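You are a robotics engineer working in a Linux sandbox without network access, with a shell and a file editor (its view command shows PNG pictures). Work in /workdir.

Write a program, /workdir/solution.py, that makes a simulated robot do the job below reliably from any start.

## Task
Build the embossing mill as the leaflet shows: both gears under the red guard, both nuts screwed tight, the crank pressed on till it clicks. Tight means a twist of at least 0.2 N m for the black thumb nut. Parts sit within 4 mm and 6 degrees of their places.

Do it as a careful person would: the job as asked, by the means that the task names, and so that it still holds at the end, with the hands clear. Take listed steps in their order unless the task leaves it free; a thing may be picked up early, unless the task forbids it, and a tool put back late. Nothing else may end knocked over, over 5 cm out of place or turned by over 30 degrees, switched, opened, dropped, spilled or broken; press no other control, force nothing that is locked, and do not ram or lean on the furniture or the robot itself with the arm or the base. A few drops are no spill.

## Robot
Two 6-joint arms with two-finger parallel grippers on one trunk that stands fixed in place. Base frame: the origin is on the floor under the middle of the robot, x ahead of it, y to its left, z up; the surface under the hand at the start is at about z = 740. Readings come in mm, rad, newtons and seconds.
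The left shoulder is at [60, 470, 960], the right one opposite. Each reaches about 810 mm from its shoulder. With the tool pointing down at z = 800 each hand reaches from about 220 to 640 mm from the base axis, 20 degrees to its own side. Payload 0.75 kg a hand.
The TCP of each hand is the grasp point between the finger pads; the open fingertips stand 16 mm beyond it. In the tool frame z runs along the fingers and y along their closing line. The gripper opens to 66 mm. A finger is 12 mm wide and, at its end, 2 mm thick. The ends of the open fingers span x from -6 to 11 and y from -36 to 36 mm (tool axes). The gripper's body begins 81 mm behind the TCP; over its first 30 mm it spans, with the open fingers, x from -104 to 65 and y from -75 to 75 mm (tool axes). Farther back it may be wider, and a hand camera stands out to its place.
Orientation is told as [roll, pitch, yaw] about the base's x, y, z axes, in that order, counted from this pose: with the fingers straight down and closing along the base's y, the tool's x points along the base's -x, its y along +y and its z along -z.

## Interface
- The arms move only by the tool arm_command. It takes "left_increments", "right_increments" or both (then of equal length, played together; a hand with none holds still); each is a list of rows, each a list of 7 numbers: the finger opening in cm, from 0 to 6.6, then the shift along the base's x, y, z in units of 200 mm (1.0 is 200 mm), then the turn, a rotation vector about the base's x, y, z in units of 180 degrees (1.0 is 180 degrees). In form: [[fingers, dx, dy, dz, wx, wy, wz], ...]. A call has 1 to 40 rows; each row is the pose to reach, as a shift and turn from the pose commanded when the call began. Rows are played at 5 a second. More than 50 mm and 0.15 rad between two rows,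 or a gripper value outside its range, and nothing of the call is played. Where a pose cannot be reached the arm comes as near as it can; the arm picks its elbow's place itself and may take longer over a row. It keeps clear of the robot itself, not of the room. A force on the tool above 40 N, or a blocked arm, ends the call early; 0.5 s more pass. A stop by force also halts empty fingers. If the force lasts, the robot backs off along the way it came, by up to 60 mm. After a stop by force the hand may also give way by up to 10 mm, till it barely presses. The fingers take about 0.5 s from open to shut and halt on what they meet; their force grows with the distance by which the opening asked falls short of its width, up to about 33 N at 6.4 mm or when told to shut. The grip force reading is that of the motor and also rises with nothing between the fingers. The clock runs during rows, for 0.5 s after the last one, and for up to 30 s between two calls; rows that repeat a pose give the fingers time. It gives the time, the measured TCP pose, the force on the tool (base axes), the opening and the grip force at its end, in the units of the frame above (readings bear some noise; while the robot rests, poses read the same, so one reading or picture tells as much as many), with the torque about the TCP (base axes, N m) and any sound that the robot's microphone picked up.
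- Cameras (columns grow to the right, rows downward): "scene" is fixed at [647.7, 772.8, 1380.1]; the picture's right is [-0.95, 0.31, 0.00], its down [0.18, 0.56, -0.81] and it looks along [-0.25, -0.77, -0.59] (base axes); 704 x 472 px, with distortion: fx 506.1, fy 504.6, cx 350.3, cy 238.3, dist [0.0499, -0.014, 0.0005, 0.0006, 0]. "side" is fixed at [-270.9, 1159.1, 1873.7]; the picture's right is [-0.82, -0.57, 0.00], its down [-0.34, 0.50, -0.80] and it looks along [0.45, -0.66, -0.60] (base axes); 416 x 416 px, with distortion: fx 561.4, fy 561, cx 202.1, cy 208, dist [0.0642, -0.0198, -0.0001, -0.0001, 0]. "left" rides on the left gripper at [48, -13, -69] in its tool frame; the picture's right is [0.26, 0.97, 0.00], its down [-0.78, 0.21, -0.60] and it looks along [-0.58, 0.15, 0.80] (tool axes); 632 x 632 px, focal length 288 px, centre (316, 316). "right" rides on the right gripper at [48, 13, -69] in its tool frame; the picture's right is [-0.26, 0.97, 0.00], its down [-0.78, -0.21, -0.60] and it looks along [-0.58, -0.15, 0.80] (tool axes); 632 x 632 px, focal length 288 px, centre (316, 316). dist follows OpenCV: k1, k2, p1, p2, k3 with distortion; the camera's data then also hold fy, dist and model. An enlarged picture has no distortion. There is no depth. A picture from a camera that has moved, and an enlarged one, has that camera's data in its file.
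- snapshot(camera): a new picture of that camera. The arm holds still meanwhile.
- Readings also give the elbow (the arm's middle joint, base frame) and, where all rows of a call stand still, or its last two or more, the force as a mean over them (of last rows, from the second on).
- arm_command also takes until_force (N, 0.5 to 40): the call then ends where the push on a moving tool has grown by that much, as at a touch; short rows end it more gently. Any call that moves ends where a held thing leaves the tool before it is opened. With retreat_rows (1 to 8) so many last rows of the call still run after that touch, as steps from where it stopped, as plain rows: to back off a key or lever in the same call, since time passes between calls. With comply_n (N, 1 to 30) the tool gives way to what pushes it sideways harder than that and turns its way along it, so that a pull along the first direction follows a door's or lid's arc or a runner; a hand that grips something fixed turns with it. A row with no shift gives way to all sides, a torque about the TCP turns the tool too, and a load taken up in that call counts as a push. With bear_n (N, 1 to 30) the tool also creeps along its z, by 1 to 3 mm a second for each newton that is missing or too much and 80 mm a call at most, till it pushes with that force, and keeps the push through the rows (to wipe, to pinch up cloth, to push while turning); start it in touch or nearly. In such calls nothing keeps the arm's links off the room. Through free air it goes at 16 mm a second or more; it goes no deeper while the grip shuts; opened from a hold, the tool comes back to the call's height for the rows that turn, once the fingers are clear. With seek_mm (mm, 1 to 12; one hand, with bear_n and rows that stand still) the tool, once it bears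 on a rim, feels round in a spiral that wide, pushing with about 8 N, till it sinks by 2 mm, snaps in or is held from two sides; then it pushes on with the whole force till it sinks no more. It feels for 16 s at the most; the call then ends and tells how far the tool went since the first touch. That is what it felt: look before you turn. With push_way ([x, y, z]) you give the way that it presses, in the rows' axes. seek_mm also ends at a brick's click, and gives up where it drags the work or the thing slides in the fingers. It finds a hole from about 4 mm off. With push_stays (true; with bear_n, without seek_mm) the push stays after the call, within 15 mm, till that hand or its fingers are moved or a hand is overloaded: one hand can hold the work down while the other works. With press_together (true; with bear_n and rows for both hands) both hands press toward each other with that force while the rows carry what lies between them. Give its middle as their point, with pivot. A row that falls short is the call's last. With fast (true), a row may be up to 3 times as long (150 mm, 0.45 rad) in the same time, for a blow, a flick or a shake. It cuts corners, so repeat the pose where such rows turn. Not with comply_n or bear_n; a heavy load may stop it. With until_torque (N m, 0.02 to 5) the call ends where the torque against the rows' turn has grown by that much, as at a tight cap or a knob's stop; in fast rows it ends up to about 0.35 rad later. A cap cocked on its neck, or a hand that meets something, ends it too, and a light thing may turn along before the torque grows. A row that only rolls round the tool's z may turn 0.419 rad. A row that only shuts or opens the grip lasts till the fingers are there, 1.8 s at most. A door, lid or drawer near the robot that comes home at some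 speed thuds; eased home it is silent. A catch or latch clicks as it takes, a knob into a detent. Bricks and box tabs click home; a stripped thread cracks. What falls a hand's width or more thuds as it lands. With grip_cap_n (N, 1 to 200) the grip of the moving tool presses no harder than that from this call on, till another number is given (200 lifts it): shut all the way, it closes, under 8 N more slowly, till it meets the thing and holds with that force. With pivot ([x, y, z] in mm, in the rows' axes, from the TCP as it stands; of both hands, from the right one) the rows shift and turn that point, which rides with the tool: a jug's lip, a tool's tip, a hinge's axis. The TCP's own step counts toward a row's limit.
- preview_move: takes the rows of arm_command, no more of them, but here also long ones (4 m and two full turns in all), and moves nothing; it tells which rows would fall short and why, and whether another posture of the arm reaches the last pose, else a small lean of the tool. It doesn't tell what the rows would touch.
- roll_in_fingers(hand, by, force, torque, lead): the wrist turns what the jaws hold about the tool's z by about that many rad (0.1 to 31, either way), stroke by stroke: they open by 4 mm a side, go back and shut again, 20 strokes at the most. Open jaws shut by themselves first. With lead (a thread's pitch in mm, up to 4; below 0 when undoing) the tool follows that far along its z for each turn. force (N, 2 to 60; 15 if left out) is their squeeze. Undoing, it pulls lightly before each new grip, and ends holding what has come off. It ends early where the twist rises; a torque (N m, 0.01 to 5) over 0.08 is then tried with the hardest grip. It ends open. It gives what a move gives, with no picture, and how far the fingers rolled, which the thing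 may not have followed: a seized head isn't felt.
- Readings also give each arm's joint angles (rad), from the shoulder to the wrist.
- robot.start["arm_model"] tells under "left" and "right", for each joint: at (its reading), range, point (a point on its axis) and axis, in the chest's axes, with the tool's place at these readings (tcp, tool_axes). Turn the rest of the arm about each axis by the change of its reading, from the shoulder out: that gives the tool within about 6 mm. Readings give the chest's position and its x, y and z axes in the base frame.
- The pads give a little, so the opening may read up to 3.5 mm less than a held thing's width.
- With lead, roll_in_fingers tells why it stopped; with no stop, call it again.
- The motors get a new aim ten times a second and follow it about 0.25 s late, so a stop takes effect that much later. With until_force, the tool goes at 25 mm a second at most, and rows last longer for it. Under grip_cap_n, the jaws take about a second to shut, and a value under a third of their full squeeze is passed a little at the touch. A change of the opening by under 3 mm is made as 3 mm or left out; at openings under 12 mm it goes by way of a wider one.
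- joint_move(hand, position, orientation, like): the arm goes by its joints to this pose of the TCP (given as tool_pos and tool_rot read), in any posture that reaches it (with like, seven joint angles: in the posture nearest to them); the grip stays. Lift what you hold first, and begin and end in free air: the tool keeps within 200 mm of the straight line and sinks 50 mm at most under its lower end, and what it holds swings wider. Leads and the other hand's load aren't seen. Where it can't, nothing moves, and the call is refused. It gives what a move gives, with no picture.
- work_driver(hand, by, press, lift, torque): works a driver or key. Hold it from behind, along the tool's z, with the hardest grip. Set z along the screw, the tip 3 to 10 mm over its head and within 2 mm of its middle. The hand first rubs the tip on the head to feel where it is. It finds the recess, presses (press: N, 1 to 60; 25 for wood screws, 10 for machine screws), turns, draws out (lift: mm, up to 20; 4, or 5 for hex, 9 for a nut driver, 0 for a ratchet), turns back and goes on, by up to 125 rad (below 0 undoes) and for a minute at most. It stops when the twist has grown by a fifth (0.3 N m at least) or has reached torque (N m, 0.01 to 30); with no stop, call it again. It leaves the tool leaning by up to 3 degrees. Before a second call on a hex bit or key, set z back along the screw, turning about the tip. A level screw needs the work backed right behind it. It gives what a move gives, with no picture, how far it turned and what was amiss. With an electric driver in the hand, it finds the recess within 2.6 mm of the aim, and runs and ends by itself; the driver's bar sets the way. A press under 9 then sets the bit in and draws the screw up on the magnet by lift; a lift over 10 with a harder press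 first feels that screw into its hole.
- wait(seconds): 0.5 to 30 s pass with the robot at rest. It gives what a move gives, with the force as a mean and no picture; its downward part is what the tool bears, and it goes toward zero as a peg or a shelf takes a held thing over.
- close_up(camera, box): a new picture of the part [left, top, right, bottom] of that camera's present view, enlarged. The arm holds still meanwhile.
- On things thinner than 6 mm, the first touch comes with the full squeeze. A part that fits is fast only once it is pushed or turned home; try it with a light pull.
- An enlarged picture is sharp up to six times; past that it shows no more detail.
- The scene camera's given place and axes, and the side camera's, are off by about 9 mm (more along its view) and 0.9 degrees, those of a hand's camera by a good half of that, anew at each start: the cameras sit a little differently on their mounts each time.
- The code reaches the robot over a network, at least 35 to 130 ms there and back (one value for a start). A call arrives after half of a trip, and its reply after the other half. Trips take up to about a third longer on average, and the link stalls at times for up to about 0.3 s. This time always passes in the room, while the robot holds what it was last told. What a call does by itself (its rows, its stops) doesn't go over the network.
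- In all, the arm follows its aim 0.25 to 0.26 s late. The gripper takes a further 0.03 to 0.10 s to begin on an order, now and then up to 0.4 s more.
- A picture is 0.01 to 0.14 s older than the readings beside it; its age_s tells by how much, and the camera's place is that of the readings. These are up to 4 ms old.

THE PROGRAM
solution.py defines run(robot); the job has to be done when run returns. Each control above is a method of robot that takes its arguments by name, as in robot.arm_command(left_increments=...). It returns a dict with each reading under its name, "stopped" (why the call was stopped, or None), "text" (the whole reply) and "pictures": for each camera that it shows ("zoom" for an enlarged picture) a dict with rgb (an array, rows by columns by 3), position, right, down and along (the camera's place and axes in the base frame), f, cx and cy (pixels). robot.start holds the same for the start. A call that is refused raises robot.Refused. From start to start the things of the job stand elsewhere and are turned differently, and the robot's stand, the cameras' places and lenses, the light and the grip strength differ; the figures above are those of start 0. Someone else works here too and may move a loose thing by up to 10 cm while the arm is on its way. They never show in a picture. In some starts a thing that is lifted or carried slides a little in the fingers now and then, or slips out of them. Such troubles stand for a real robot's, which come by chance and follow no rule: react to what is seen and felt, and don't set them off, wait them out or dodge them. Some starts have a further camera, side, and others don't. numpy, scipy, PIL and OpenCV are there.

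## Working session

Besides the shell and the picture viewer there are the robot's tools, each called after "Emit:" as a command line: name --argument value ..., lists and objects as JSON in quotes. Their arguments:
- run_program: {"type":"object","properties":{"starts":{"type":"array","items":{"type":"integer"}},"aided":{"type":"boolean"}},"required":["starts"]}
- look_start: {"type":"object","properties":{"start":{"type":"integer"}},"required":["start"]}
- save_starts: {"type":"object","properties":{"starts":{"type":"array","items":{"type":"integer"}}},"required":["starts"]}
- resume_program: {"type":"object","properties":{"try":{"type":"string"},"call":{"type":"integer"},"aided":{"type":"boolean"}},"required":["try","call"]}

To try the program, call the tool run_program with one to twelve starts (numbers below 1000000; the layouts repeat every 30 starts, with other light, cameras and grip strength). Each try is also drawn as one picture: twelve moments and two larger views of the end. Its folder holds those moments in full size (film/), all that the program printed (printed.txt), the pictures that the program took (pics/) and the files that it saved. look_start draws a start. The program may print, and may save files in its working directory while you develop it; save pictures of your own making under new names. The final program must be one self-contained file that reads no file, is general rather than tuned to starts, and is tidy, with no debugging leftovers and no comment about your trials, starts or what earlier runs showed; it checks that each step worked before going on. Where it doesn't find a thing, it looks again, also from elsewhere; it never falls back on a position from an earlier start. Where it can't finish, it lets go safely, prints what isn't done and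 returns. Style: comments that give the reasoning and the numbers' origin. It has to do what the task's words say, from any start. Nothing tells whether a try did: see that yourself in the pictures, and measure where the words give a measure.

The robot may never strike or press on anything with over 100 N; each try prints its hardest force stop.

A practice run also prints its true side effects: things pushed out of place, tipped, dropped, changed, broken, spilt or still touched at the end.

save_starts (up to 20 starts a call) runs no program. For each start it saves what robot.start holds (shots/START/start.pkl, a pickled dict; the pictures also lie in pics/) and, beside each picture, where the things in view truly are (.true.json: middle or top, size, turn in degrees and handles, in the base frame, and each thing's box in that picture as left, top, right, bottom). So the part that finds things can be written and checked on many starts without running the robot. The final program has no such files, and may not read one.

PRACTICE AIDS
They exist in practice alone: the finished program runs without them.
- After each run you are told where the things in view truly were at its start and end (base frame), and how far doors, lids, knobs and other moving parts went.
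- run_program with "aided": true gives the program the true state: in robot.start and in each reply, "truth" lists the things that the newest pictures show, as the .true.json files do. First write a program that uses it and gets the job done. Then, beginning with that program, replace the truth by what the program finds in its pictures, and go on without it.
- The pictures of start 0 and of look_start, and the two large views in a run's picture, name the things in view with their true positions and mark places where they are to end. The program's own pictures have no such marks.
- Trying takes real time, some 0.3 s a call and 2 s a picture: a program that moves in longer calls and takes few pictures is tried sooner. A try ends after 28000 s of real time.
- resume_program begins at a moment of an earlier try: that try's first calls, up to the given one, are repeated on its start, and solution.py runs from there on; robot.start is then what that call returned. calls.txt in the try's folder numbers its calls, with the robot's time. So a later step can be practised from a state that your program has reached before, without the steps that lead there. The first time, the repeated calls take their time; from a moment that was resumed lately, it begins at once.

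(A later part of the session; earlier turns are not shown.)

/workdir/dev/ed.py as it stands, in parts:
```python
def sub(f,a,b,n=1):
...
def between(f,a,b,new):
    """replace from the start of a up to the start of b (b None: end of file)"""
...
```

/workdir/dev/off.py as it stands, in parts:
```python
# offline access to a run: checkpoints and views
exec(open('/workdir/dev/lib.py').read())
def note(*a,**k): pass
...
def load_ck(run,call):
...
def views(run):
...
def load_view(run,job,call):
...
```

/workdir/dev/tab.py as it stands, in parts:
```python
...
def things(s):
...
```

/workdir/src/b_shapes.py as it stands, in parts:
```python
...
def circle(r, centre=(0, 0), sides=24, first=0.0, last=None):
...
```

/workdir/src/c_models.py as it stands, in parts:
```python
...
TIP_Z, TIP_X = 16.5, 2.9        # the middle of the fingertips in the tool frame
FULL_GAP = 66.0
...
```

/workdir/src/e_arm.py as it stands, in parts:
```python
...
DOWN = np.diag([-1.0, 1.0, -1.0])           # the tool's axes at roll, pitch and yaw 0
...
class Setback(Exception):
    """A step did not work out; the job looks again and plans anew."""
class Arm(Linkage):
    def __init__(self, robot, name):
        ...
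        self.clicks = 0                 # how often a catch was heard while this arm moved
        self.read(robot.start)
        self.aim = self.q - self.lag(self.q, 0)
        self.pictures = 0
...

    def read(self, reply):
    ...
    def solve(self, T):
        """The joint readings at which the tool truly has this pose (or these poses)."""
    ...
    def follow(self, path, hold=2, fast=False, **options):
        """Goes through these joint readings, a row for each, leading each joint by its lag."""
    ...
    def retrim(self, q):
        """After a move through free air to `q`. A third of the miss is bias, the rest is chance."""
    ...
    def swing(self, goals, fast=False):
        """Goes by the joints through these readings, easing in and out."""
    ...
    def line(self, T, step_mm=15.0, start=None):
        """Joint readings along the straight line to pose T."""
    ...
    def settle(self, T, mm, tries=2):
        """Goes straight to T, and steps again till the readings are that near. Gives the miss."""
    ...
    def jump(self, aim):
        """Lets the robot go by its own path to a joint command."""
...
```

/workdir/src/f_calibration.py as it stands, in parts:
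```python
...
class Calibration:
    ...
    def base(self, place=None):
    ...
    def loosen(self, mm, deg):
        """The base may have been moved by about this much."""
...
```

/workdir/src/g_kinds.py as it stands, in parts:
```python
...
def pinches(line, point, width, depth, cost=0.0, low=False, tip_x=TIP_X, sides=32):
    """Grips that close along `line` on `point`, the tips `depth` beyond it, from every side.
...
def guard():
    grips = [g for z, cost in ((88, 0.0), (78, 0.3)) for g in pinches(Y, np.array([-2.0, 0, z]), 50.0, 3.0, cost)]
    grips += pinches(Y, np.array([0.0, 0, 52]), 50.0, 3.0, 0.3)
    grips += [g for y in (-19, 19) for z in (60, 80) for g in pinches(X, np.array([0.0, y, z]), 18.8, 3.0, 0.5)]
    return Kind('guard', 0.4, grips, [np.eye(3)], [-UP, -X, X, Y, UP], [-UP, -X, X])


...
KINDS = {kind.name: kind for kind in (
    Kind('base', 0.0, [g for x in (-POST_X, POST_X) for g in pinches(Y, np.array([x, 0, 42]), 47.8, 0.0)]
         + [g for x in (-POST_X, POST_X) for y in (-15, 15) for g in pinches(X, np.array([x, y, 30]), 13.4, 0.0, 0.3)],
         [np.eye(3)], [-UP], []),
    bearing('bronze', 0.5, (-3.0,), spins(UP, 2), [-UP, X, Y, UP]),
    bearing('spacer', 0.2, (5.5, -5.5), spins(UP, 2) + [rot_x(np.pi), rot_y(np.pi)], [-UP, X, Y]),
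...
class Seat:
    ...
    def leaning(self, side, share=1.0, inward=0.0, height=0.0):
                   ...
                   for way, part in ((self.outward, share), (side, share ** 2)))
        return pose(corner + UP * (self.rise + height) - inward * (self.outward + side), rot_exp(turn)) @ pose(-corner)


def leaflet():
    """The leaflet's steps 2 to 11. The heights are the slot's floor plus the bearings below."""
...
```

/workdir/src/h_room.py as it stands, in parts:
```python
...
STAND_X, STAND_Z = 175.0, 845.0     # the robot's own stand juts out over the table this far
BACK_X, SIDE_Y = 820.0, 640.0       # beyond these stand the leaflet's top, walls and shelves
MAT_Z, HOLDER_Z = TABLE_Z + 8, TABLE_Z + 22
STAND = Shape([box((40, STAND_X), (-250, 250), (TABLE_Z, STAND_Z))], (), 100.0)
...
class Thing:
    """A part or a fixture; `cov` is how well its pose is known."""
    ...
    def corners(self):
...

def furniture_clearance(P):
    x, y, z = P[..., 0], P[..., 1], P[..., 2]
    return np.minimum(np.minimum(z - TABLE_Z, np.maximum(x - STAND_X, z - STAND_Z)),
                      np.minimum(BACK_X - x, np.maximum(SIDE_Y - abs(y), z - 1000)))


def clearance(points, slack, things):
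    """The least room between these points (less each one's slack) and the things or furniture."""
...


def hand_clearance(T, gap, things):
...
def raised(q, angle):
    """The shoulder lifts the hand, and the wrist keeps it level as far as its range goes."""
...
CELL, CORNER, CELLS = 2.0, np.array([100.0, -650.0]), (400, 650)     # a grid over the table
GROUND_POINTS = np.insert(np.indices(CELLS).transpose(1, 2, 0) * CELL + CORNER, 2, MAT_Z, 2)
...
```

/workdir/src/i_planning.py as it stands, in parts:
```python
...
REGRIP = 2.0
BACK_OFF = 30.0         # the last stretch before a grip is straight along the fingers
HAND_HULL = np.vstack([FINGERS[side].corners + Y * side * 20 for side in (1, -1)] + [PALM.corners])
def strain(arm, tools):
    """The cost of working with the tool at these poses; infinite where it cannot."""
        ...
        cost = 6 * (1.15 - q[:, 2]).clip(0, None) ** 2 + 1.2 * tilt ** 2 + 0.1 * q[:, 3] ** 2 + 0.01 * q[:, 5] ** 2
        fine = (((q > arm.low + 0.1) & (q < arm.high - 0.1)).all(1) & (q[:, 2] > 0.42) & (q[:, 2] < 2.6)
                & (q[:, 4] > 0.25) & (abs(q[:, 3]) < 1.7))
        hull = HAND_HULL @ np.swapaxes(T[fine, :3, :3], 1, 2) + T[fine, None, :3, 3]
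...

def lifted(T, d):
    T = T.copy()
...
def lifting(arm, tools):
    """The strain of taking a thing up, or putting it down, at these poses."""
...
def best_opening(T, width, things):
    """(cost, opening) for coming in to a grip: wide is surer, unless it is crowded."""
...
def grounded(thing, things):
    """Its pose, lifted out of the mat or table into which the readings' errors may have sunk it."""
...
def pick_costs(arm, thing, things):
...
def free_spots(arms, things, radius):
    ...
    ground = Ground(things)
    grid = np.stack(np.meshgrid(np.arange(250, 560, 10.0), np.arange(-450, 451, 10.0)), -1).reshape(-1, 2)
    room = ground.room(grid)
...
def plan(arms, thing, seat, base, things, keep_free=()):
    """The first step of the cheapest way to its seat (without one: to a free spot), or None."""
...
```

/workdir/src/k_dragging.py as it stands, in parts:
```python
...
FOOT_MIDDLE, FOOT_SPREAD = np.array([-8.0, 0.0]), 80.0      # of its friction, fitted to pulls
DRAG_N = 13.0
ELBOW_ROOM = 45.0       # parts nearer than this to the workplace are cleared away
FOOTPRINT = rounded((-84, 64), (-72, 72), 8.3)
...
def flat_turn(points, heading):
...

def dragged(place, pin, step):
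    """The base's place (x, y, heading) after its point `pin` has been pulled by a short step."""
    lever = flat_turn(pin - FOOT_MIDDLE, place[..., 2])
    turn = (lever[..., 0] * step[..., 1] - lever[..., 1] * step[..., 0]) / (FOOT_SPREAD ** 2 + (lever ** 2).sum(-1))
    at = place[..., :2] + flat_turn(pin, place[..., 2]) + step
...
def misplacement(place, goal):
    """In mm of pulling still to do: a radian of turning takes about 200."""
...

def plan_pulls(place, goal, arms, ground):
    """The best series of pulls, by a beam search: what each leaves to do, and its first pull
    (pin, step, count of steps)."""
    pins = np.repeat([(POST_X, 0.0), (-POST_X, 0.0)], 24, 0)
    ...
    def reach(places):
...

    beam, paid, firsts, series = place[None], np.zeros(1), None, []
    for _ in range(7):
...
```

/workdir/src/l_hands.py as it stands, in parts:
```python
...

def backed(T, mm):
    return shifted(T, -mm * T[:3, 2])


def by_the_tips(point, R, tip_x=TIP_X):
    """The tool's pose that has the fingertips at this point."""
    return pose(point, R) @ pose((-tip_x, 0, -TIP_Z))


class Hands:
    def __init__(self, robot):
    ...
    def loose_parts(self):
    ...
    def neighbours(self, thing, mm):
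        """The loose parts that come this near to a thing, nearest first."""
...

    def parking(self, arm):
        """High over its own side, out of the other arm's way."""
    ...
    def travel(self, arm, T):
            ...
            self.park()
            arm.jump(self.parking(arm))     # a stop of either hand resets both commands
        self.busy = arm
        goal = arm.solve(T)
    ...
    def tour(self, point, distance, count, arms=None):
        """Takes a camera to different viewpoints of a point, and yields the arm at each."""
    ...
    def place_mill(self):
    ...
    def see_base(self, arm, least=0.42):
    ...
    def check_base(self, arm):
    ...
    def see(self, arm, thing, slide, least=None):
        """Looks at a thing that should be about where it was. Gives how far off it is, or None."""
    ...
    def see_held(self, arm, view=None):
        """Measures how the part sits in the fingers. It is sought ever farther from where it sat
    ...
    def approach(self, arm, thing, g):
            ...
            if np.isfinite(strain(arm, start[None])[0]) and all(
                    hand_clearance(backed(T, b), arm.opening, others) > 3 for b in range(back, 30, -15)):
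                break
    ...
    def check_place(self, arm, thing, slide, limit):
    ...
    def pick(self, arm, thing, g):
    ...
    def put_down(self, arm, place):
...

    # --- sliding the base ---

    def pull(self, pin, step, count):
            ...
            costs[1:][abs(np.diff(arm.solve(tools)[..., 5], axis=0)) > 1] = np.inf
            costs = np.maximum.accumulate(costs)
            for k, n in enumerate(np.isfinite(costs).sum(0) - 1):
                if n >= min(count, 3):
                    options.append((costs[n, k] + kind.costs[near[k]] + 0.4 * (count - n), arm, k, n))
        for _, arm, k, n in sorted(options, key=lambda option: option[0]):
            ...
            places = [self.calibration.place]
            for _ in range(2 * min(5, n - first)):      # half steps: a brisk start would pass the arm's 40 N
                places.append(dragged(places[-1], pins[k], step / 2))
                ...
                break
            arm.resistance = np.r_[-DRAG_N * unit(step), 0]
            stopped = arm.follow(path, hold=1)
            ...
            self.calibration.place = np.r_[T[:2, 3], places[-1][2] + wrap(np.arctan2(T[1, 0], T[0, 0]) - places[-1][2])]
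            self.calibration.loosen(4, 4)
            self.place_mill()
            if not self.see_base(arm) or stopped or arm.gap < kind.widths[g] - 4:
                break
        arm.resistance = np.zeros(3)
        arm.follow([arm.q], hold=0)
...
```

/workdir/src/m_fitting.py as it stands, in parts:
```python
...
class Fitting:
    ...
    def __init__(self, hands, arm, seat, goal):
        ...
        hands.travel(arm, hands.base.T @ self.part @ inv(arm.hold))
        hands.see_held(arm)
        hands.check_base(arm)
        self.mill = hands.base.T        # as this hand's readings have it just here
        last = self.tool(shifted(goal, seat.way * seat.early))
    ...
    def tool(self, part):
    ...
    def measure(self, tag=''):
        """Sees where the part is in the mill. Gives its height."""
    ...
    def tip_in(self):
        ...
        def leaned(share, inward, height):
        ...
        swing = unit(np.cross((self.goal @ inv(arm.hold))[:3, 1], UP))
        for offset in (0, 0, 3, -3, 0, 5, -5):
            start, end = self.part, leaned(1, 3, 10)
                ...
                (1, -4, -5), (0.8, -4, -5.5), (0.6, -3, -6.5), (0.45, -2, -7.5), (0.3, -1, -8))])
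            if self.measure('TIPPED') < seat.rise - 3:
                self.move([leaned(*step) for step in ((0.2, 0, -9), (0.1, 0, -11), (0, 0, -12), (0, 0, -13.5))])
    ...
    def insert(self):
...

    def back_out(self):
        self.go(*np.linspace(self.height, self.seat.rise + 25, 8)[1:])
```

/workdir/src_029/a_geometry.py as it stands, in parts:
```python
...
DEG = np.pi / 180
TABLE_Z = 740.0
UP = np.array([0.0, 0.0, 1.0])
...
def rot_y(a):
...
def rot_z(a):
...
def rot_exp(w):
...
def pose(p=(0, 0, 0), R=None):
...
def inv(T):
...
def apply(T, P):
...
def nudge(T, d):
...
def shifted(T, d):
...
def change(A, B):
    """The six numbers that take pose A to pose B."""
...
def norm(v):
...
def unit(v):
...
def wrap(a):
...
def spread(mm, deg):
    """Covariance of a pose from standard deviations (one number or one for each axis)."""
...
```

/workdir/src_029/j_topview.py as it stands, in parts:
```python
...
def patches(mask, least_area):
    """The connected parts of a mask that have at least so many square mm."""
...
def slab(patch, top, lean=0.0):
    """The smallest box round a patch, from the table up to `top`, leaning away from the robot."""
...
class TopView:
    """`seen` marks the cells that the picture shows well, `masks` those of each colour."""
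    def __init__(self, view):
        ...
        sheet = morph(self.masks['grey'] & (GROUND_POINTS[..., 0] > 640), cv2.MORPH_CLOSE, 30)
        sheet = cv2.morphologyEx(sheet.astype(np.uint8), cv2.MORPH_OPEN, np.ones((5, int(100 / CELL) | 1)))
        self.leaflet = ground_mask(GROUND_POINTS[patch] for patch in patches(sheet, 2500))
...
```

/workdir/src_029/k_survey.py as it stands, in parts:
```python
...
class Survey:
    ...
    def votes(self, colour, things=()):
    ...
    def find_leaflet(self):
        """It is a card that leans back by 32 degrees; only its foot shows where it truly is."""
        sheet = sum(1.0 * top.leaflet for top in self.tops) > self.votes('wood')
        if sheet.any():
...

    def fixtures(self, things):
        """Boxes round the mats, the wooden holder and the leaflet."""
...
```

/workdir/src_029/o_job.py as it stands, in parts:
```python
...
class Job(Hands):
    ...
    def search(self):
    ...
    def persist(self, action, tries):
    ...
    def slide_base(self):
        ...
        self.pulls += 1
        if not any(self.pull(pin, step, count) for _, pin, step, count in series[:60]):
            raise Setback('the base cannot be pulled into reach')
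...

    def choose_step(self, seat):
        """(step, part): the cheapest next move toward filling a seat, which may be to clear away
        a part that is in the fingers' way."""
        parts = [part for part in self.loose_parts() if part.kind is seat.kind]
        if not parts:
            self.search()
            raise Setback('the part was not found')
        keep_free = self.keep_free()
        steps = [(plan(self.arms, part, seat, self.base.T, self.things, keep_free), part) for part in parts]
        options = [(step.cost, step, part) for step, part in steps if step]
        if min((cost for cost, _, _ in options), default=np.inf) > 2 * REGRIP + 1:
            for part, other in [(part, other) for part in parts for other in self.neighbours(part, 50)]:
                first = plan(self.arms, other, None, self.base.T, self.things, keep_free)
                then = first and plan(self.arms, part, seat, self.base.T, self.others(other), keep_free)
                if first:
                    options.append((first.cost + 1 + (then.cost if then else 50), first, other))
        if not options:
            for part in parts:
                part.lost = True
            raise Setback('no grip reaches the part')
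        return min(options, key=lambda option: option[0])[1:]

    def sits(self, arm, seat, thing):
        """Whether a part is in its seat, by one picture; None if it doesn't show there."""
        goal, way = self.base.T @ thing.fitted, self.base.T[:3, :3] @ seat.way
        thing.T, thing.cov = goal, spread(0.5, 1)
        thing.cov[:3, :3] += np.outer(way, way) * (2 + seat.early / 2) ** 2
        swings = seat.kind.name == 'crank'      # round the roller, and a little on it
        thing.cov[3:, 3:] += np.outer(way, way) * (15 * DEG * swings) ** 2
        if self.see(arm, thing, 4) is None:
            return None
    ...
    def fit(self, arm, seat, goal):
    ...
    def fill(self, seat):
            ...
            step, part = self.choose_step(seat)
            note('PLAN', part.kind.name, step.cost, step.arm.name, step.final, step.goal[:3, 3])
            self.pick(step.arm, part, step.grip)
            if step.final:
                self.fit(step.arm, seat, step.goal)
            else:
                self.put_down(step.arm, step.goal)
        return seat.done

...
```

```bash
cd /workdir; rm -rf src_030; cp -r src src_030; sed -n 75,102p src/c_models.py; cat > /tmp/e.py <<'E'
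import sys; sys.path.insert(0,'/workdir/dev')
from ed import *
# approach
sub('src/l_hands.py',"for b in range(back, 30, -15)):","for b in np.arange(back, BACK_OFF, -15)):")
# furniture
between('src/h_room.py',"BACK_X, SIDE_Y","MAT_Z, HOLDER_Z","""BACK_X, WALL_Y = 820.0, -600.0      # beyond these stand the leaflet's top and the walls
SHELF = (390.0, 535.0, 1125.0)      # the near upper corner of the shelf unit left of the table
""")
between('src/h_room.py',"def furniture_clearance","def clearance","""def furniture_clearance(P):
    x, y, z = P[..., 0], P[..., 1], P[..., 2]
    return np.minimum.reduce([z - TABLE_Z, BACK_X - x, y - WALL_Y, np.maximum(x - STAND_X, z - STAND_Z),
                              np.maximum.reduce([SHELF[0] - x, SHELF[1] - y, z - SHELF[2]])])


""")
sub('src/o_job.py',"""            arm.jump(self.parking(arm))
        self.persist(self.calibrate""","""            if arm.tool()[1, 3] > SHELF[1] - 50:        # up and back first, to pass the shelf
                arm.swing([raised(arm.q, 0.3)])
            arm.jump(self.parking(arm))
        self.persist(self.calibrate""")
sub('src/i_planning.py',"np.arange(250, 560, 10.0)","np.arange(270, 560, 10.0)")
# leaflet
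sub('src/j_topview.py',"int(100 / CELL) | 1","int(140 / CELL) | 1")
between('src/k_survey.py',"        sheet = sum(1.0 * top.leaflet","    def fixtures","""        sheets = patches(sum(1.0 * top.leaflet for top in self.tops) > self.votes('wood'), 2500)
        if sheets:
            sheet = max(sheets, key=np.sum)
            nearest = np.where(sheet, GROUND_POINTS[..., 0], np.inf).min(0)
            foot = sheet & (abs(GROUND_POINTS[..., 0] - np.median(nearest[nearest < np.inf]) - 8) < 16)
            self.leaflet = [slab(foot, TABLE_Z + 260, np.tan(30 * DEG))]

""")
# dragging
sub('src/g_kinds.py',"for y in (-15, 15) for g in pinches(X, np.array([x, y, 30]), 13.4","for y in (-17.7, 17.7) for g in pinches(X, np.array([x, y, 30]), 13.4")
sub('src/k_dragging.py',"DRAG_N = 13.0\n","""# Its friction is about 22 N, and that of the joints adds up to 18 N to the force reading, which
# stops the arm at 40 N. So the hand also takes some of its weight; from 14 N on it would tip.
DRAG_N, LIFT_N = 11.0, 10.0
""")
sub('src/k_dragging.py','''def dragged(place, pin, step):
    """The base's place (x, y, heading) after its point `pin` has been pulled by a short step."""
    lever = flat_turn(pin - FOOT_MIDDLE, place[..., 2])
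    turn = (lever[..., 0] * step[..., 1] - lever[..., 1] * step[..., 0]) / (FOOT_SPREAD ** 2 + (lever ** 2).sum(-1))''','''def dragged(place, pin, step, middle=FOOT_MIDDLE, radius=FOOT_SPREAD):
    """A thing's place (x, y, heading) after its point `pin` has been moved by a short step."""
    lever = flat_turn(pin - middle, place[..., 2])
    turn = (lever[..., 0] * step[..., 1] - lever[..., 1] * step[..., 0]) / (radius ** 2 + (lever ** 2).sum(-1))''')
sub('src/k_dragging.py','''def plan_pulls(place, goal, arms, ground):
    """The best series of pulls, by a beam search: what each leaves to do, and its first pull
    (pin, step, count of steps)."""''','''def plan_pulls(place, goal, arms, ground):
    """Pulls to begin with, best first: (what its series leaves to do, pin, step, count of steps)."""''')
between('src/k_dragging.py',"    beam, paid, firsts, series = ",None,'''    def search(opening):
        """A beam search through the series that open with one of these pulls."""
        beam, paid, firsts = place[None], np.zeros(1), None
        for _ in range(7):
            places = np.repeat(beam[:, None], 48, 1)
            allowed = (reach(places) < 715) & (opening[:, None] | (firsts is not None))
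            cost = np.repeat(paid[:, None], 48, 1) + 12
            least = np.minimum(room(beam), 8)[:, None] - 1
            found = []
            for count in range(1, 23):
                places = dragged(places, pins, steps)
                spare, far = room(places), reach(places)
                allowed &= (far < 715) & ((spare >= least) & (places[..., 0] > 262))[..., None]
                cost = cost + 0.5 + 0.3 * (18 - spare).clip(0, None) + 0.03 * (far.min(-1) - 590).clip(0, None)
                parent, pull = np.nonzero(allowed.any(-1))
                first = pull * 100 + count if firsts is None else firsts[parent]
                found.append((places[parent, pull], cost[parent, pull], first))
            places, cost, first = (np.concatenate(column) for column in zip(*found))
            if not len(cost):
                return
            order = np.argsort(cost + misplacement(places, goal))
            cells = np.c_[places[order, :2] / 25, wrap(places[order, 2]) / 0.2].round()
            order = order[np.sort(np.unique(cells, axis=0, return_index=True)[1])][:60]
            beam, paid, firsts = places[order], cost[order], first[order]
            yield from zip(paid + 2 * misplacement(beam, goal), misplacement(beam, goal), firsts)

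    best = {}
    for _, left, first in sorted([*search(pins[:, 0] > 0), *search(pins[:, 0] < 0)]):
        best.setdefault(first, left)
    return [(left, pins[first // 100], steps[first // 100], first % 100) for first, left in best.items()]
''')
sub('src/o_job.py',"for _, pin, step, count in series[:60]):","for _, pin, step, count in series):")
sub('src/l_hands.py',"""            costs = np.maximum.accumulate(costs)
""","""            costs = np.maximum.accumulate(costs)
            # Pushing away from the shoulder meets the most friction in the joints.
            costs += max(unit(step) @ unit(tools[0, 0, :2, 3] - arm.shoulder[:2]), 0) + 0.7 * arm.stalls
""")
sub('src/l_hands.py',"""range(2 * min(5, n - first)):      # half steps: a brisk start would pass the arm's 40 N""","""range(2 * min(5, n - first)):      # half steps: a brisk start adds to the force""")
sub('src/l_hands.py',"np.r_[-DRAG_N * unit(step), 0]","-np.r_[DRAG_N * unit(step), LIFT_N + min(arm.stalls, 3)]")
sub('src/l_hands.py',"""            self.calibration.loosen(4, 4)
            self.place_mill()
            if not self.see_base(arm) or stopped or arm.gap < kind.widths[g] - 4:
                break
""","""            self.calibration.loosen(*((10, 8) if stopped else (4, 4)))
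            self.place_mill()
            arm.stalls += bool(stopped)
            if not self.see_base(arm) or stopped or arm.gap < kind.widths[g] - 4:
                break
            note('    crept', change(arm.tool(), self.base.T @ kind.grips[g])[:3])
            if norm(change(arm.tool(), self.base.T @ kind.grips[g])[:3]) > 6:       # the fingers creep off the post
                break
""")
sub('src/e_arm.py',"        self.read(robot.start)\n","        self.stalls = 0                 # how often it was stopped while it pulled the base\n        self.read(robot.start)\n")
# tipping in, backing out
sub('src/g_kinds.py',"""        return pose(corner + UP * (self.rise + height) - inward * (self.outward + side), rot_exp(turn)) @ pose(-corner)""",
"""        within = inward * self.outward + max(inward, 1.5 * inward) * side       # the long side has more room
        return pose(corner + UP * (self.rise + height) - within, rot_exp(turn)) @ pose(-corner)""")
between('src/m_fitting.py',"        for offset in (0, 0, 3, -3, 0, 5, -5):","            if self.measure('TIPPED')","""        corner = seat.T[:3, 3] + np.r_[seat.foot, 0] * (seat.outward + side)
        for offset in (0, 0, 3, -3, 0, 5, -5):
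            for tries in range(5):
                start, end = self.part, leaned(1, 4, 10)
                self.move([nudge(start, change(start, end) * t + np.r_[UP * 12 * t * (1 - t), 0, 0, 0]) for t in np.arange(1, 7) / 6]
                          + [leaned(1, 4, h) for h in (7, 5)])
                aimed = arm.solve(self.tool(leaned(1, 4, 5)))
                self.measure('LEANED')
                miss = apply(self.part @ inv(self.goal), corner) - apply(leaned(1, 4, 5) @ inv(self.goal), corner)
                note('     corner', offset, miss, (arm.q - aimed) * 1000)
                arm.retrim(aimed)
                if abs(miss[:2]).max() < 1.6 + 0.2 * tries:
                    break
            self.move([leaned(*step) for step in (
                (1, 4, 3), (1, 4, 1), (1, 4, -1), (1, 4, -3), (1, 3, -3.5), (1, 1, -4), (1, -1.5, -4), (1, -4, -4.5),
                (1, -4, -5), (0.8, -4, -5.5), (0.6, -3, -6.5), (0.45, -2, -7.5), (0.3, -1, -8))])
""")
sub('src/m_fitting.py',"        hands.see_held(arm)\n        hands.check_base(arm)\n","        self.outset = arm.q\n        hands.see_held(arm)\n        hands.check_base(arm)\n")
between('src/m_fitting.py',"    def back_out(self):",None,'''    def back_out(self):
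        """Straight out, as far as the arm can follow, and then to where the fitting began."""
        arm, mm = self.arm, max(self.seat.rise + 12 - self.height, 0)
        out = arm.line(shifted(arm.tool(), self.mill[:3, :3] @ self.seat.way * mm), 8.0)
        arm.follow(np.vstack([out[~np.isnan(out).any(1)], self.outset]))
''')
E
python3 /tmp/e.py
cat > src/k_shoving.py <<'E'
# ----------------------------------------------------------------------------------------
# A part may lie so that no grip reaches it. The shut fingertips reach farther, and from any
# side, so they can shove it nearer or turn it.
# ----------------------------------------------------------------------------------------

class Shove:
    """The tool's poses at its two ends, and the pose in which it should leave the part."""

    def __init__(self, cost, arm, start, end, goal):
        self.cost, self.arm, self.start, self.end, self.goal = cost, arm, start, end, goal


def slides(thing, things):
    """Yields (point of touch, the move of that point, the part's pose after it) for free ways."""
    shape, T = thing.shape, grounded(thing, things)
    skin, centre = apply(T, shape.skin), apply(T, shape.middle)
    low = skin[skin[:, 2] < skin[:, 2].min() + 20]

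    def room(T):        # taken a little above the face on which it slides
        return clearance(apply(T, shape.skin) + 3 * UP, np.zeros(len(skin)), things)

    least = min(room(T), 2) - 1
    for way, share in itertools.product(np.insert(circle(1.0, sides=12), 2, 0, 1), (0.15, 0.5, 0.85)):
        aside = low @ np.cross(UP, way)
        lane = low[np.argsort(abs(aside - aside.min() - share * np.ptp(aside)))[:len(low) // 12 + 1]]
        touch = lane[(lane @ way).argmin()]
        if shape.distance(apply(inv(T), [touch - 8 * way]))[0] < 6:
            continue            # the tips would glance off
        place = np.r_[centre[:2], 0]
        for mm in range(10, 90, 10):
            place = dragged(place, (touch - centre)[:2], 10 * way[:2], 0, shape.radius / 2)
            after = pose((*place[:2], centre[2]), rot_z(place[2])) @ pose(-centre) @ T
            if room(after) < least or abs(place[2]) > 45 * DEG:
                break
            if mm % 20 == 0:
                yield np.r_[touch[:2], skin[:, 2].min()], mm * way, after


def shoving_hand(arms, thing, things, touch, move):
    """(cost, arm, start, end) for the tips to make this move, or None."""
    options = []
    top = thing.corners()[:, 2].max() - touch[2]
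    for arm in arms:
        heading = np.arctan2(*(touch - arm.shoulder)[1::-1])
        for tilt, side, roll, height in itertools.product((0.2, 0.5, 0.75, 0.93), (-0.5, 0, 0.5), range(4), (8, 12, 16)):
            R = rot_z(heading + side) @ rot_y(-tilt) @ rot_z(roll * np.pi / 2) @ DOWN
            T = by_the_tips(touch + height * UP, R)
            ends = np.array([shifted(T, d) for d in (-10 * unit(move), move)])
            if height < top - 2:
                options.append((lifting(arm, ends).max() + 0.1 * height, arm, T))
    for cost, arm, T in sorted((option for option in options if option[0] < np.inf), key=lambda option: option[0])[:30]:
        starts = (shifted(T, -mm * unit(move)) for mm in range(8, 44, 3))
        start = next((start for start in starts if hand_clearance(start, 0, [thing]) > 3), None)
        if start is not None:
            end = shifted(start, move + 4 * unit(move))
            way = [shifted(start, UP * 45), start, nudge(start, change(start, end) / 2), end]
            if np.isfinite(strain(arm, np.array(way))).all() and all(hand_clearance(T, 0, things) > 1.5 for T in way):
                return cost, arm, start, end
    return None


def plan_shove(arms, thing, things):
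    """The shove that leaves the part easiest to grip, or at least nearest. None if there is none."""
    kind, others = thing.kind, [other for other in things if other is not thing]

    def hope(T):
        distance = min(norm(apply(T, kind.shape.middle) - arm.shoulder) for arm in arms)
        return min(distance / 50, *((lifting(arm, T @ kind.grips) + kind.costs).min() for arm in arms)) + distance / 50

    shoves = []
    for promise, touch, move, after in sorted(((hope(slide[2]), *slide) for slide in slides(thing, others)), key=lambda slide: slide[0]):
        hand = shoving_hand(arms, thing, others, touch, move)
        if hand:
            grip = min(pick_costs(arm, Thing(kind.shape, after, kind), others).min() for arm in arms)
            shoves.append(Shove(promise + min(grip, 10) + 0.5 * hand[0], *hand[1:], after))
        if len(shoves) == 10:
            break
    return min(shoves, key=lambda shove: shove.cost, default=None)
E
cat > /tmp/e.py <<'E'
import sys; sys.path.insert(0,'/workdir/dev')
from ed import *
sub('src/l_hands.py','''def backed(T, mm):
    return shifted(T, -mm * T[:3, 2])


def by_the_tips(point, R, tip_x=TIP_X):
    """The tool's pose that has the fingertips at this point."""
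    return pose(point, R) @ pose((-tip_x, 0, -TIP_Z))


''','')
sub('src/i_planning.py','''def lifted(T, d):''','''def backed(T, mm):
    return shifted(T, -mm * T[:3, 2])


def by_the_tips(point, R, tip_x=TIP_X):
    """The tool's pose that has the fingertips at this point."""
    return pose(point, R) @ pose((-tip_x, 0, -TIP_Z))


def lifted(T, d):''')
sub('src/l_hands.py','''    # --- sliding the base ---
''','''    def shove(self, thing, shove):
        arm, before = shove.arm, thing.centre()
        arm.opening = FULL_GAP
        self.travel(arm, shifted(shove.start, UP * 45))
        self.check_place(arm, thing, 8, 18)
        off = thing.centre() - before
        arm.grip(0)
        arm.settle(shifted(shove.start, off), 3)
        arm.follow(arm.line(shifted(shove.end, off), 6.0))
        note('shoved', change(arm.tool(), shifted(shove.end, off))[:3], arm.force)
        thing.T, thing.cov = shifted(shove.goal, off), spread((5, 5, 2), (3, 3, 10))
        arm.follow(arm.line(shifted(arm.tool(), UP * 45)))
        arm.grip(FULL_GAP)
        self.check_place(arm, thing, 15, np.inf)

    # --- sliding the base ---
''')
sub('src/l_hands.py','''    def parking(self, arm):''','''    def hindrances(self, part):
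        """The loose parts that are in the way of the grip that would be best without them."""
        loose = [other for other in self.loose_parts() if other is not part]
        fixed = [thing for thing in self.others(part) if thing not in loose]
        costs = np.min([pick_costs(arm, part, fixed) for arm in self.arms], 0)
        T, width = grounded(part, fixed) @ part.kind.grips[costs.argmin()], part.kind.widths[costs.argmin()]
        return [other for other in loose if costs.min() < np.inf and best_opening(T, width, [other]) > best_opening(T, width, [])]

    def parking(self, arm):''')
between('src/o_job.py',"    def choose_step(self, seat):","    def sits(",'''    def choose_step(self, seat):
        """(step, part): the cheapest next move toward filling a seat, which may be to clear away
        a part that is in the fingers' way or, failing all else, a shove."""
        def offer(step, part, more=0.0):
            options.extend([(step.cost + more, step, part)] if step else [])

        def cheapest():
            return min((cost for cost, _, _ in options), default=np.inf)

        parts, options, keep_free = [part for part in self.loose_parts() if part.kind is seat.kind], [], self.keep_free()
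        if not parts:
            self.search()
            raise Setback('the part was not found')
        for part in parts:
            offer(plan(self.arms, part, seat, self.base.T, self.things, keep_free), part)
        for part in parts if cheapest() > 2 * REGRIP + 1 else ():
            hindrances = self.hindrances(part)
            for other in dict.fromkeys(hindrances + self.neighbours(part, 50)):
                first = plan(self.arms, other, None, self.base.T, self.things, keep_free)
                then = first and plan(self.arms, part, seat, self.base.T, self.others(other), keep_free)
                offer(first, other, 1 + then.cost if then else 15 if other in hindrances else 80)
        for part in parts if cheapest() > 25 else ():
            offer(plan_shove(self.arms, part, self.things), part)
        if not options:
            for part in parts:
                part.lost = True
            raise Setback('no grip reaches the part')
        return min(options, key=lambda option: option[0])[1:]

''')
sub('src/o_job.py',"""            note('PLAN', part.kind.name, step.cost, step.arm.name, step.final, step.goal[:3, 3])
            self.pick(step.arm, part, step.grip)
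            if step.final:
                self.fit(step.arm, seat, step.goal)
            else:
                self.put_down(step.arm, step.goal)
""","""            note('PLAN', part.kind.name, step.cost, step.arm.name, getattr(step, 'final', 'SHOVE'), step.goal[:3, 3])
            if isinstance(step, Shove):
                self.shove(part, step)
            elif step.final:
                self.pick(step.arm, part, step.grip)
                self.fit(step.arm, seat, step.goal)
            else:
                self.pick(step.arm, part, step.grip)
                self.put_down(step.arm, step.goal)
""")
E
python3 /tmp/e.py; cat dev/lib.py | head -20; cat > /tmp/t.py <<'E'
exec(open('/workdir/dev/off.py').read())
np.set_printoptions(suppress=True,linewidth=250,precision=1,floatmode='fixed')
for run,call,name in (('runs/030_start93',628,'guard'),('runs/030_start94',620,'guard'),('runs/030_start112',205,'bronze')):
    job=load_ck(run,call); t0=time.time()
    if '93' in run: job.things[-1].T=pose((730,-70,740)); job.things[-1].shape=slab((abs(GROUND_POINTS[...,0]-730)<14)&(abs(GROUND_POINTS[...,1]+70)<210),1000,.577).shape
    seat=next(s for s in job.seats if not s.done)
    step,part=job.choose_step(seat)
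    print(run,type(step).__name__,part.kind.name,step.cost,step.arm.name,'part',part.centre(),'->',apply(step.goal,part.shape.middle),change(part.T,step.goal)[5]/DEG,time.time()-t0)
    if isinstance(step,Shove): print('   tips',apply(step.start,(TIP_X,0,TIP_Z)),apply(step.end,(TIP_X,0,TIP_Z)),step.start[:3,2]*10,step.start[:3,0]*10)
E
python3 /tmp/t.py
```

```text
def finger_shape(side):
    def section(x_low, x_high, y_out, z):
        y_in = finger_inside(z)
        return [(x_low, side * y_in, z), (x_high, side * y_in, z), (x_high, side * y_out, z), (x_low, side * y_out, z)]

    sections = [section(-2, 7.8, 1.2, TIP_Z), section(-20.5, 17.7, 25.5, -35), section(-25, 28, 28, -47),
                section(-26, 32, 28, -58), section(-21, 27, 28, -81)]
    return Shape([Solid(a, b) for a, b in zip(sections, sections[1:])], (), 4.0)


def finger_edges():
    """The straight edges of the open fingers' inner faces, their windows and their backs."""
    segments = []
    for side in (1, -1):
        def at(x, z, back=0.0):
            return x, side * (FULL_GAP / 2 + 0.05 + 0.014 * x + finger_inside(z) + back), z

        front, rear, window = at(7.84, TIP_Z), at(-2.03, TIP_Z), at(1.44, -1.06)
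        segments += [(front, rear), (rear, at(-24.36, -46)), (front, at(16.71, -30)),
                     (at(7.84, TIP_Z, 1.11), at(16.71, -30, 18.25)), (window, at(-16.75, -52)), (window, at(9.09, -40))]
    return Wire(segments)


FINGERS = {side: finger_shape(side) for side in (1, -1)}
FINGER_EDGES = finger_edges()
# The rail, the motor and wrist, the block on the far side, and the hand camera on its stalk.
PALM = Shape([box((-24, 30), (-75, 75), (-104, -80)), box((-32, 30), (-32, 32), (-222, -104)),
              box((-105, -32), (-24, 24), (-140, -96)), box((30, 66), (-26, 26), (-94, -66))], (), 6.0)
import os
os.environ['OPENBLAS_NUM_THREADS']='1'
import sys,json,pickle,glob,time
sys.path.insert(0,'/workdir/dev')
import build; build.load(globals())
from mont import mont
from tab import things
np.set_printoptions(suppress=True,linewidth=200,precision=2)
def loadpic(f):
    j=json.load(open(f[:-4]+'.json')); p=Picture(cv2.imread(f)[:,:,::-1].copy(),j['f'],j['cx'],j['cy'])
    p.C=pose(j['position'],Rotation.from_matrix(np.c_[j['right'],j['down'],j['along']]).as_matrix()); p.name=f
    return p
def draw(p,items,up=1,img=None):
    img=cv2.resize(np.ascontiguousarray(p.rgb[:,:,::-1]),None,fx=up,fy=up) if img is None else img
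    for it in items:
        shape,T=it[:2]; bl=it[2] if len(it)>2 else (); col=it[3] if len(it)>3 else (0,255,0)
        _,_,uv,n=outline(shape,T,p,bl)
        for a,b in zip((uv+.5)*up-.5,n):
            t=np.array([b[1],-b[0]])*1.5*up
            cv2.line(img,tuple(np.round((a-t)*16).astype(int)),tuple(np.round((a+t)*16).astype(int)),col,1,cv2.LINE_AA,4)
runs/030_start93 Shove guard 41.040904925477 left part [667.9  81.3 746.1] -> [674.9  83.8 749.6] -18.95466702245111 2.9565353393554688
   tips [633.3 104.5 748.0] [654.1 116.5 748.0] [ 5.8 -3.6 -7.3] [-6.2  3.9 -6.8]
runs/030_start94 Shove guard 39.2460662726627 left part [683.7 221.3 752.1] -> [683.7 201.3 753.7] 0.04017483649234913 6.849508047103882
   tips [683.6 286.7 748.0] [683.6 262.7 748.0] [ 3.3 -3.4 -8.8] [ 6.1 -6.3  4.8]
runs/030_start112 Step guard 2.0031654129859024 left part [497.9 235.8 795.6] -> [300.0 270.0 789.5] 19.13173583688316 2.6600229740142822
```

```bash
cd /workdir; cat > /tmp/t.py <<'E'
exec(open('/workdir/dev/off.py').read())
np.set_printoptions(suppress=True,linewidth=250,precision=0,floatmode='fixed')
for run,call,name in (('runs/030_start93',628,'guard'),('runs/030_start94',620,'guard')):
    job=load_ck(run,call); t0=time.time()
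    if '93' in run:
        V=views(run); S=Survey([job.base],{})
        for c in sorted(V):
            if c<80 and V[c]['f']<300:
                S.tops.append(TopView(load_view(run,job,c)))
        S.find_leaflet(); print(len(S.tops),S.leaflet[0].corners()[:4,:2].ravel()); job.things[-1]=S.leaflet[0]
        job2=load_ck(run,call)
        for a,b in zip(job.arms,job2.arms): a.errors=b.errors
    part=[p for p in job.loose_parts() if p.kind.name==name][0]; others=job.others(part); kind=part.kind
    print(part.corners()[:,:2].round()[::2].ravel())
    for touch,move,after in slides(part,others):
        h=min((lifting(arm, after @ kind.grips) + kind.costs).min() for arm in job.arms)
        turn=change(part.T,after)[5]/DEG
        if abs(turn)>12 or norm(move)>50:
            hand=shoving_hand(job.arms,part,others,touch,move); nohand=shoving_hand(job.arms,part,[o for o in others if not o.kind],touch,move) if not hand else hand
            print('  ',touch,move[:2],apply(after,kind.shape.middle)[:2],round(turn),round(h,1),hand and round(hand[0],1),nohand and round(nohand[0],1))
E
python3 /tmp/t.py
```

```text
9 [ 723. -215.  751. -215.  751.  211.  723.  211.]
[638. 128. 688. 133. 648.  30. 697.  34.]
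   [646.  45. 740.] [20.  0.] [677.  86.] 17 inf None None
   [639. 120. 740.] [20.  0.] [677.  75.] -15 inf 1.6 1.6
   [640. 109. 740.] [17. 10.] [675.  84.] -19 inf 1.6 1.6
   [690. 113. 740.] [-17.  10.] [662.  86.] 19 inf None None
   [690. 117. 740.] [-20.   0.] [659.  77.] 17 inf None None
   [690. 117. 740.] [-40.   0.] [653.  75.] 35 inf None None
   [693.  78. 740.] [-60.   0.] [609.  87.] -13 inf None None
   [697.  42. 740.] [-20.   0.] [659.  87.] -15 inf None None
   [688. 133. 740.] [-35. -20.] [656.  58.] 24 inf None None
   [688. 133. 740.] [-52. -30.] [653.  50.] 39 inf None None
   [691.  97. 740.] [-52. -30.] [618.  48.] 7 inf None None
   [691.  97. 740.] [-69. -40.] [602.  37.] 12 inf None None
   [696.  50. 740.] [-17. -10.] [662.  79.] -19 inf None None
   [696.  50. 740.] [-35. -20.] [658.  72.] -37 inf None None
   [663. 131. 740.] [-20. -35.] [667.  53.] 24 inf 2.0 2.0
   [663. 131. 740.] [-30. -52.] [668.  44.] 40 inf 2.0 2.0
   [649. 129. 740.] [ -0. -40.] [680.  48.] 15 inf 2.1 2.1
   [669. 131. 740.] [ -0. -60.] [666.  21.] -2 inf None None
   [669. 131. 740.] [ -0. -80.] [665.   1.] -3 inf None None
   [688. 133. 740.] [ -0. -40.] [656.  48.] -15 inf None None
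   [688. 133. 740.] [ -0. -60.] [648.  35.] -25 inf None None
   [688. 133. 740.] [ -0. -80.] [641.  24.] -37 inf None None
   [669. 131. 740.] [ 20. -35.] [670.  51.] -22 inf None None
   [669. 131. 740.] [ 30. -52.] [669.  40.] -36 inf None None
   [645.  53. 740.] [ 17. -10.] [674.  77.] 20 inf None None
[687. 165. 639. 187. 728. 256. 680. 277.]
   [654. 219. 740.] [60.  0.] [743. 224.] 6 inf None None
   [718. 234. 740.] [-10.  17.] [680. 228.] 20 inf None None
   [689. 273. 740.] [-20. -35.] [679. 187.] 17 inf None 1.4
   [689. 273. 740.] [-30. -52.] [679. 173.] 28 inf None 2.2
   [684. 276. 740.] [ -0. -60.] [684. 161.] 0 inf None 1.9
   [684. 276. 740.] [ -0. -80.] [684. 141.] 0 inf None 2.1
   [648. 205. 740.] [ 10. -17.] [686. 215.] 19 inf None 1.8
   [646. 201. 740.] [ 17. -10.] [694. 221.] 16 inf None 1.9
   [646. 201. 740.] [ 35. -20.] [700. 219.] 35 inf None 2.7
   [662. 238. 740.] [ 52. -30.] [732. 187.] -12 inf None None
   [677. 270. 740.] [ 17. -10.] [689. 211.] -14 inf None 2.4
```

```bash
cd /workdir; cat > /tmp/t.py <<'E'
exec(open('/workdir/dev/off.py').read())
np.set_printoptions(suppress=True,linewidth=250,precision=2,floatmode='fixed')
job=load_ck('runs/030_start93',628); arm=job.arms[0]; kind=KINDS['guard']
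part=[p for p in job.loose_parts() if p.kind.name=='guard'][0]; print(arm.errors*100,arm.low,arm.high)
T=grounded(part,job.others(part)); c=apply(T,kind.shape.middle)
after=pose((653,75,c[2]),rot_z(35*DEG))@pose(-c)@T
tools=after@kind.grips
for g in np.flatnonzero((kind.widths==50)&(-tools[:,2,2]>.5)&(tools[:,0,2]>.3)):
    q=arm.solve(tools[g]); print(apply(tools[g],(TIP_X,0,TIP_Z)),round(np.arccos(-tools[g,2,2])/DEG),q,furniture_clearance(apply(tools[g],HAND_HULL)).min(),strain(arm,tools[g][None]))
E
python3 /tmp/t.py
```

```text
[   1.62    0.61    0.47   -3.33   -4.87   -0.71 -702.09   10.79   48.41    0.32   -0.80] [-3.05 -1.82  0.03 -3.05 -1.83 -3.05] [3.05 1.22 3.11 3.05 2.20 3.05]
[679.54  43.75 749.79] 56 [ 0.50  1.33  0.57  0.86  0.45 -0.98] 3.4464866403916403 [inf]
[679.54  43.75 749.79] 56 [0.50 1.32 0.61 0.91 0.43 2.11] -16.98036941903922 [inf]
[679.30  44.04 749.33] 45 [0.52  nan  nan  nan  nan  nan] 5.856114064899316 [inf]
[679.30  44.04 749.33] 45 [0.51  nan  nan  nan  nan  nan] 5.856114064899316 [inf]
[679.00  44.39 748.96] 34 [0.53  nan  nan  nan  nan  nan] 6.228830478518034 [inf]
[679.00  44.39 748.96] 34 [0.53  nan  nan  nan  nan  nan] 6.228830478518034 [inf]
[673.06  51.38 749.82] 56 [ 0.50  1.27  0.71  1.01  0.41 -1.14] 3.477293453699076 [inf]
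[673.06  51.38 749.82] 56 [0.49 1.26 0.74 1.06 0.40 1.95] -16.94956260573167 [inf]
[672.82  51.66 749.36] 45 [0.51  nan  nan  nan  nan  nan] 5.886920878206752 [inf]
[672.82  51.66 749.36] 45 [0.51 1.38 0.37 0.43 0.72 2.59] 5.886920878206752 [inf]
[672.53  52.01 748.99] 34 [0.53  nan  nan  nan  nan  nan] 6.259637291825584 [inf]
[672.53  52.01 748.99] 34 [0.53  nan  nan  nan  nan  nan] 6.25963729182547 [inf]
[656.23  71.20 747.90] 56 [ 0.48  1.15  0.96  1.37  0.37 -1.53] 1.557401917149491 [inf]
[656.23  71.20 747.90] 56 [0.48 1.15 0.98 1.43 0.36 1.55] -18.869454142281256 [inf]
[655.99  71.48 747.44] 45 [ 0.50  1.20  0.75  0.58  0.55 -0.73] 3.9670293416571667 [inf]
[655.99  71.48 747.44] 45 [0.49 1.19 0.79 0.61 0.53 2.38] 3.9670293416571667 [inf]
[655.69  71.83 747.07] 34 [0.51  nan  nan  nan  nan  nan] 4.339745755275999 [inf]
[655.69  71.83 747.07] 34 [0.51  nan  nan  nan  nan  nan] 4.339745755275885 [inf]
```

```bash
cd /workdir; cat > /tmp/e.py <<'E'
import sys; sys.path.insert(0,'/workdir/dev')
from ed import *
sub('src/i_planning.py',"""        fine = (((q > arm.low + 0.1) & (q < arm.high - 0.1)).all(1) & (q[:, 2] > 0.42) & (q[:, 2] < 2.6)
                & (q[:, 4] > 0.25) & (abs(q[:, 3]) < 1.7))""","""        # Far out and low down it is the shoulder's stop that limits the reach, so it is used in full.
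        cost += 12 * (q[:, 1] - arm.high[1] + 0.12).clip(0, None)
        fine = (((q > arm.low + 0.1) & (q < arm.high - (0.1, 0.02, 0.1, 0.1, 0.1, 0.1))).all(1)
                & (q[:, 2] > 0.42) & (q[:, 2] < 2.6) & (q[:, 4] > 0.25) & (abs(q[:, 3]) < 1.7))""")
sub('src/g_kinds.py',"    grips += pinches(Y, np.array([0.0, 0, 52]), 50.0, 3.0, 0.3)\n","    grips += [g for z, cost in ((52, 0.3), (30, 0.5), (12, 0.7)) for g in pinches(Y, np.array([-2.0, 0, z]), 50.0, 3.0, cost)]\n")
sub('src/k_shoving.py',"itertools.product((0.2, 0.5, 0.75, 0.93), (-0.5, 0, 0.5), range(4), (8, 12, 16))","itertools.product((0.2, 0.5, 0.7, 0.83, 0.95), (-0.5, 0, 0.5), range(4), (9, 13, 17))")
sub('src/k_shoving.py',"            if height < top - 2:\n","            if height < top:\n")
between('src/l_hands.py',"    def shove(self, thing, shove):","    # --- sliding the base ---",'''    def find_again(self, thing, slide):
        """Looks at a thing from a good viewpoint, or from two if need be."""
        thing.lost = all(self.see(arm, thing, slide) is None for arm in self.tour(thing.centre(), 240, 2))
        if thing.lost:
            raise Setback('it is not where it was')

    def shove(self, thing, shove):
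        arm, before = shove.arm, thing.centre()
        self.find_again(thing, 8)
        off = thing.centre() - before
        if norm(off) > 8:
            return
        self.travel(arm, shifted(shove.start, UP * 45))
        arm.grip(0)
        arm.settle(shifted(shove.start, off * (1, 1, 0)), 3)
        arm.follow(arm.line(shifted(shove.end, off * (1, 1, 0)), 6.0))
        note('shoved', change(arm.tool(), shifted(shove.end, off))[:3], arm.force)
        thing.T, thing.cov = shifted(shove.goal, off), spread((5, 5, 2), (3, 3, 10))
        arm.follow(arm.line(shifted(arm.tool(), UP * 45)))
        self.find_again(thing, 15)

''')
E
python3 /tmp/e.py; cat > /tmp/t.py <<'E'
exec(open('/workdir/dev/off.py').read())
np.set_printoptions(suppress=True,linewidth=250,precision=0,floatmode='fixed')
for run,call,name in (('runs/030_start93',628,'guard'),('runs/030_start94',620,'guard'),('runs/030_start101',374,'guard'),('runs/030_start102',844,'table')):
    job=load_ck(run,call); t0=time.time()
    if '93' in run: job.things[-1]=slab((abs(GROUND_POINTS[...,0]-737)<14)&(abs(GROUND_POINTS[...,1])<210),1000,.577)
    seat=next(s for s in job.seats if s.kind.name==name)
    far=max((p for p in job.loose_parts() if p.kind.name==name),key=lambda p:p.centre()[0])
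    job.things=[t for t in job.things if not(t.kind is far.kind and t is not far)] if name=='table' else job.things
    for k in range(6):
        t0=time.time()
        try: step,part=job.choose_step(seat)
        except Setback as e: print(e); break
        print(run[-3:],type(step).__name__,part.kind.name,round(step.cost,1),step.arm.name,'part',part.centre(),'->',apply(step.goal,part.shape.middle),round(change(part.T,step.goal)[5]/DEG),round(time.time()-t0,1),'s')
        if isinstance(step,Shove): print('      tips',apply(step.start,(TIP_X,0,TIP_Z)),apply(step.end,(TIP_X,0,TIP_Z)),step.start[:3,2]*10,step.start[:3,0]*10)
        else:
            G=part.T@part.kind.grips[step.grip]; print('      tips',apply(G,(TIP_X,0,TIP_Z)),G[:3,2]*10,G[:3,0]*10,part.kind.widths[step.grip],step.arm.solve(G)*100)
            if step.final: break
        part.T=step.goal
E
python3 /tmp/t.py
```

```text
t93 Shove guard 20.6 left part [668.  81. 746.] -> [668.  44. 750.] 40 3.7 s
      tips [667. 138. 749.] [635.  82. 749.] [ 6. -3. -8.] [-7.  4. -6.]
t93 Step guard 10.0 left part [668.  44. 750.] -> [320. 450. 749.] 158 0.9 s
      tips [643.  69. 750.] [ 5. -5. -7.] [-5.  5. -7.] 50.0 [ 53. 113.  89.  50.  44. -60.]
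t93 Step guard 4.3 left part [320. 450. 749.] -> [310. 230. 790.] -35 0.9 s
      tips [306. 484. 749.] [ 3. -7. -7.] [ 3. -7.  7.] 50.0 [-70.  50. 246. 116.  90.  24.]
t93 Step guard 0.6 left part [310. 230. 790.] -> [-66.   0.  54.] -68 0.7 s
      tips [309. 229. 825.] [  1.   2. -10.] [-4. -9. -2.] 50.0 [ 84.  28. 199. -17. 101. 216.]
t94 Shove guard 39.3 left part [684. 221. 752.] -> [684. 201. 754.] 0 9.2 s
      tips [684. 287. 749.] [684. 263. 749.] [ 3. -3. -9.] [ 6. -6.  5.]
t94 Shove guard 39.8 left part [684. 201. 754.] -> [694. 218. 754.] -1 9.3 s
      tips [653. 152. 757.] [665. 173. 757.] [ 6.  0. -8.] [8. 0. 6.]
t94 Shove guard 40.2 left part [694. 218. 754.] -> [703. 216. 754.] -19 6.5 s
      tips [674. 253. 757.] [698. 253. 757.] [ 4. -5. -8.] [ 5. -6.  6.]
t94 Shove guard 42.3 left part [703. 216. 754.] -> [721. 180. 754.] -4 5.9 s
      tips [687. 248. 757.] [709. 210. 757.] [ 4. -5. -8.] [7. 7. 0.]
t94 Shove guard 41.5 left part [721. 180. 754.] -> [730. 198. 754.] 1 5.3 s
      tips [689. 121. 749.] [701. 142. 749.] [ 7. -3. -7.] [-6.  3. -7.]
t94 Shove guard 41.7 left part [730. 198. 754.] -> [739. 216. 754.] 1 6.7 s
      tips [699. 139. 749.] [711. 160. 749.] [ 7. -3. -7.] [-6.  3. -7.]
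101 Step table 2.5 left part [604. 244. 776.] -> [330. 450. 770.] -107 8.4 s
      tips [604. 242. 798.] [ 1. -4. -9.] [ 3. -9.  4.] 58.0 [ 29.  84. 114.  35.  96. 196.]
101 Shove guard 38.9 left part [706. 232. 749.] -> [702. 312. 754.] 5 2.2 s
      tips [708. 166. 753.] [708. 250. 753.] [ 6. -3. -8.] [-7.  3. -6.]
101 Step table 2.5 left part [676. 371. 773.] -> [350. 190. 770.] -43 6.8 s
      tips [678. 370. 795.] [ 3. -2. -9.] [-8.  4. -4.] 58.0 [ 14.  87. 109.  10.  79. -36.]
101 Shove guard 27.8 left part [702. 312. 754.] -> [719. 262. 758.] 22 2.0 s
      tips [686. 369. 761.] [686. 305. 761.] [ 5. -1. -9.] [-9.  2. -5.]
101 Shove guard 18.9 left part [719. 262. 758.] -> [726. 263. 758.] 19 3.2 s
      tips [701. 225. 757.] [725. 225. 757.] [ 6. -2. -8.] [4. 9. 0.]
101 Step guard 6.4 left part [726. 263. 758.] -> [350. 350. 790.] 19 0.8 s
      tips [708. 283. 753.] [ 4. -4. -8.] [-6.  6. -6.] 50.0 [ 19. 109.  85.  45.  73. -91.]
102 Shove table 20.1 left part [770. 283. 749.] -> [753. 261. 754.] 44 4.5 s
      tips [761. 302. 756.] [739. 264. 756.] [ 6. -2. -8.] [ 2. 10.  0.]
102 Step table 11.3 left part [753. 261. 754.] -> [350. 310. 755.] -143 1.8 s
      tips [751. 290. 773.] [ 7. -3. -7.] [ 5. -6.  7.] 7.2 [ 23. 106.  97.  31.  34. 233.]
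102 Step table 6.6 left part [350. 310. 755.] -> [460. 450. 770.] -76 1.9 s
      tips [350. 288. 759.] [ 0.  6. -8.] [-0. -8. -6.] 58.0 [ 84.  70. 172. -49. 133. 267.]
102 Step table 3.5 left part [460. 450. 770.] -> [ 0. 50. 35.] -90 1.6 s
      tips [444. 450. 792.] [  0.  -0. -10.] [-10.   0.  -0.] 58.0 [  6.  40. 193.  -3.  84.   6.]
```

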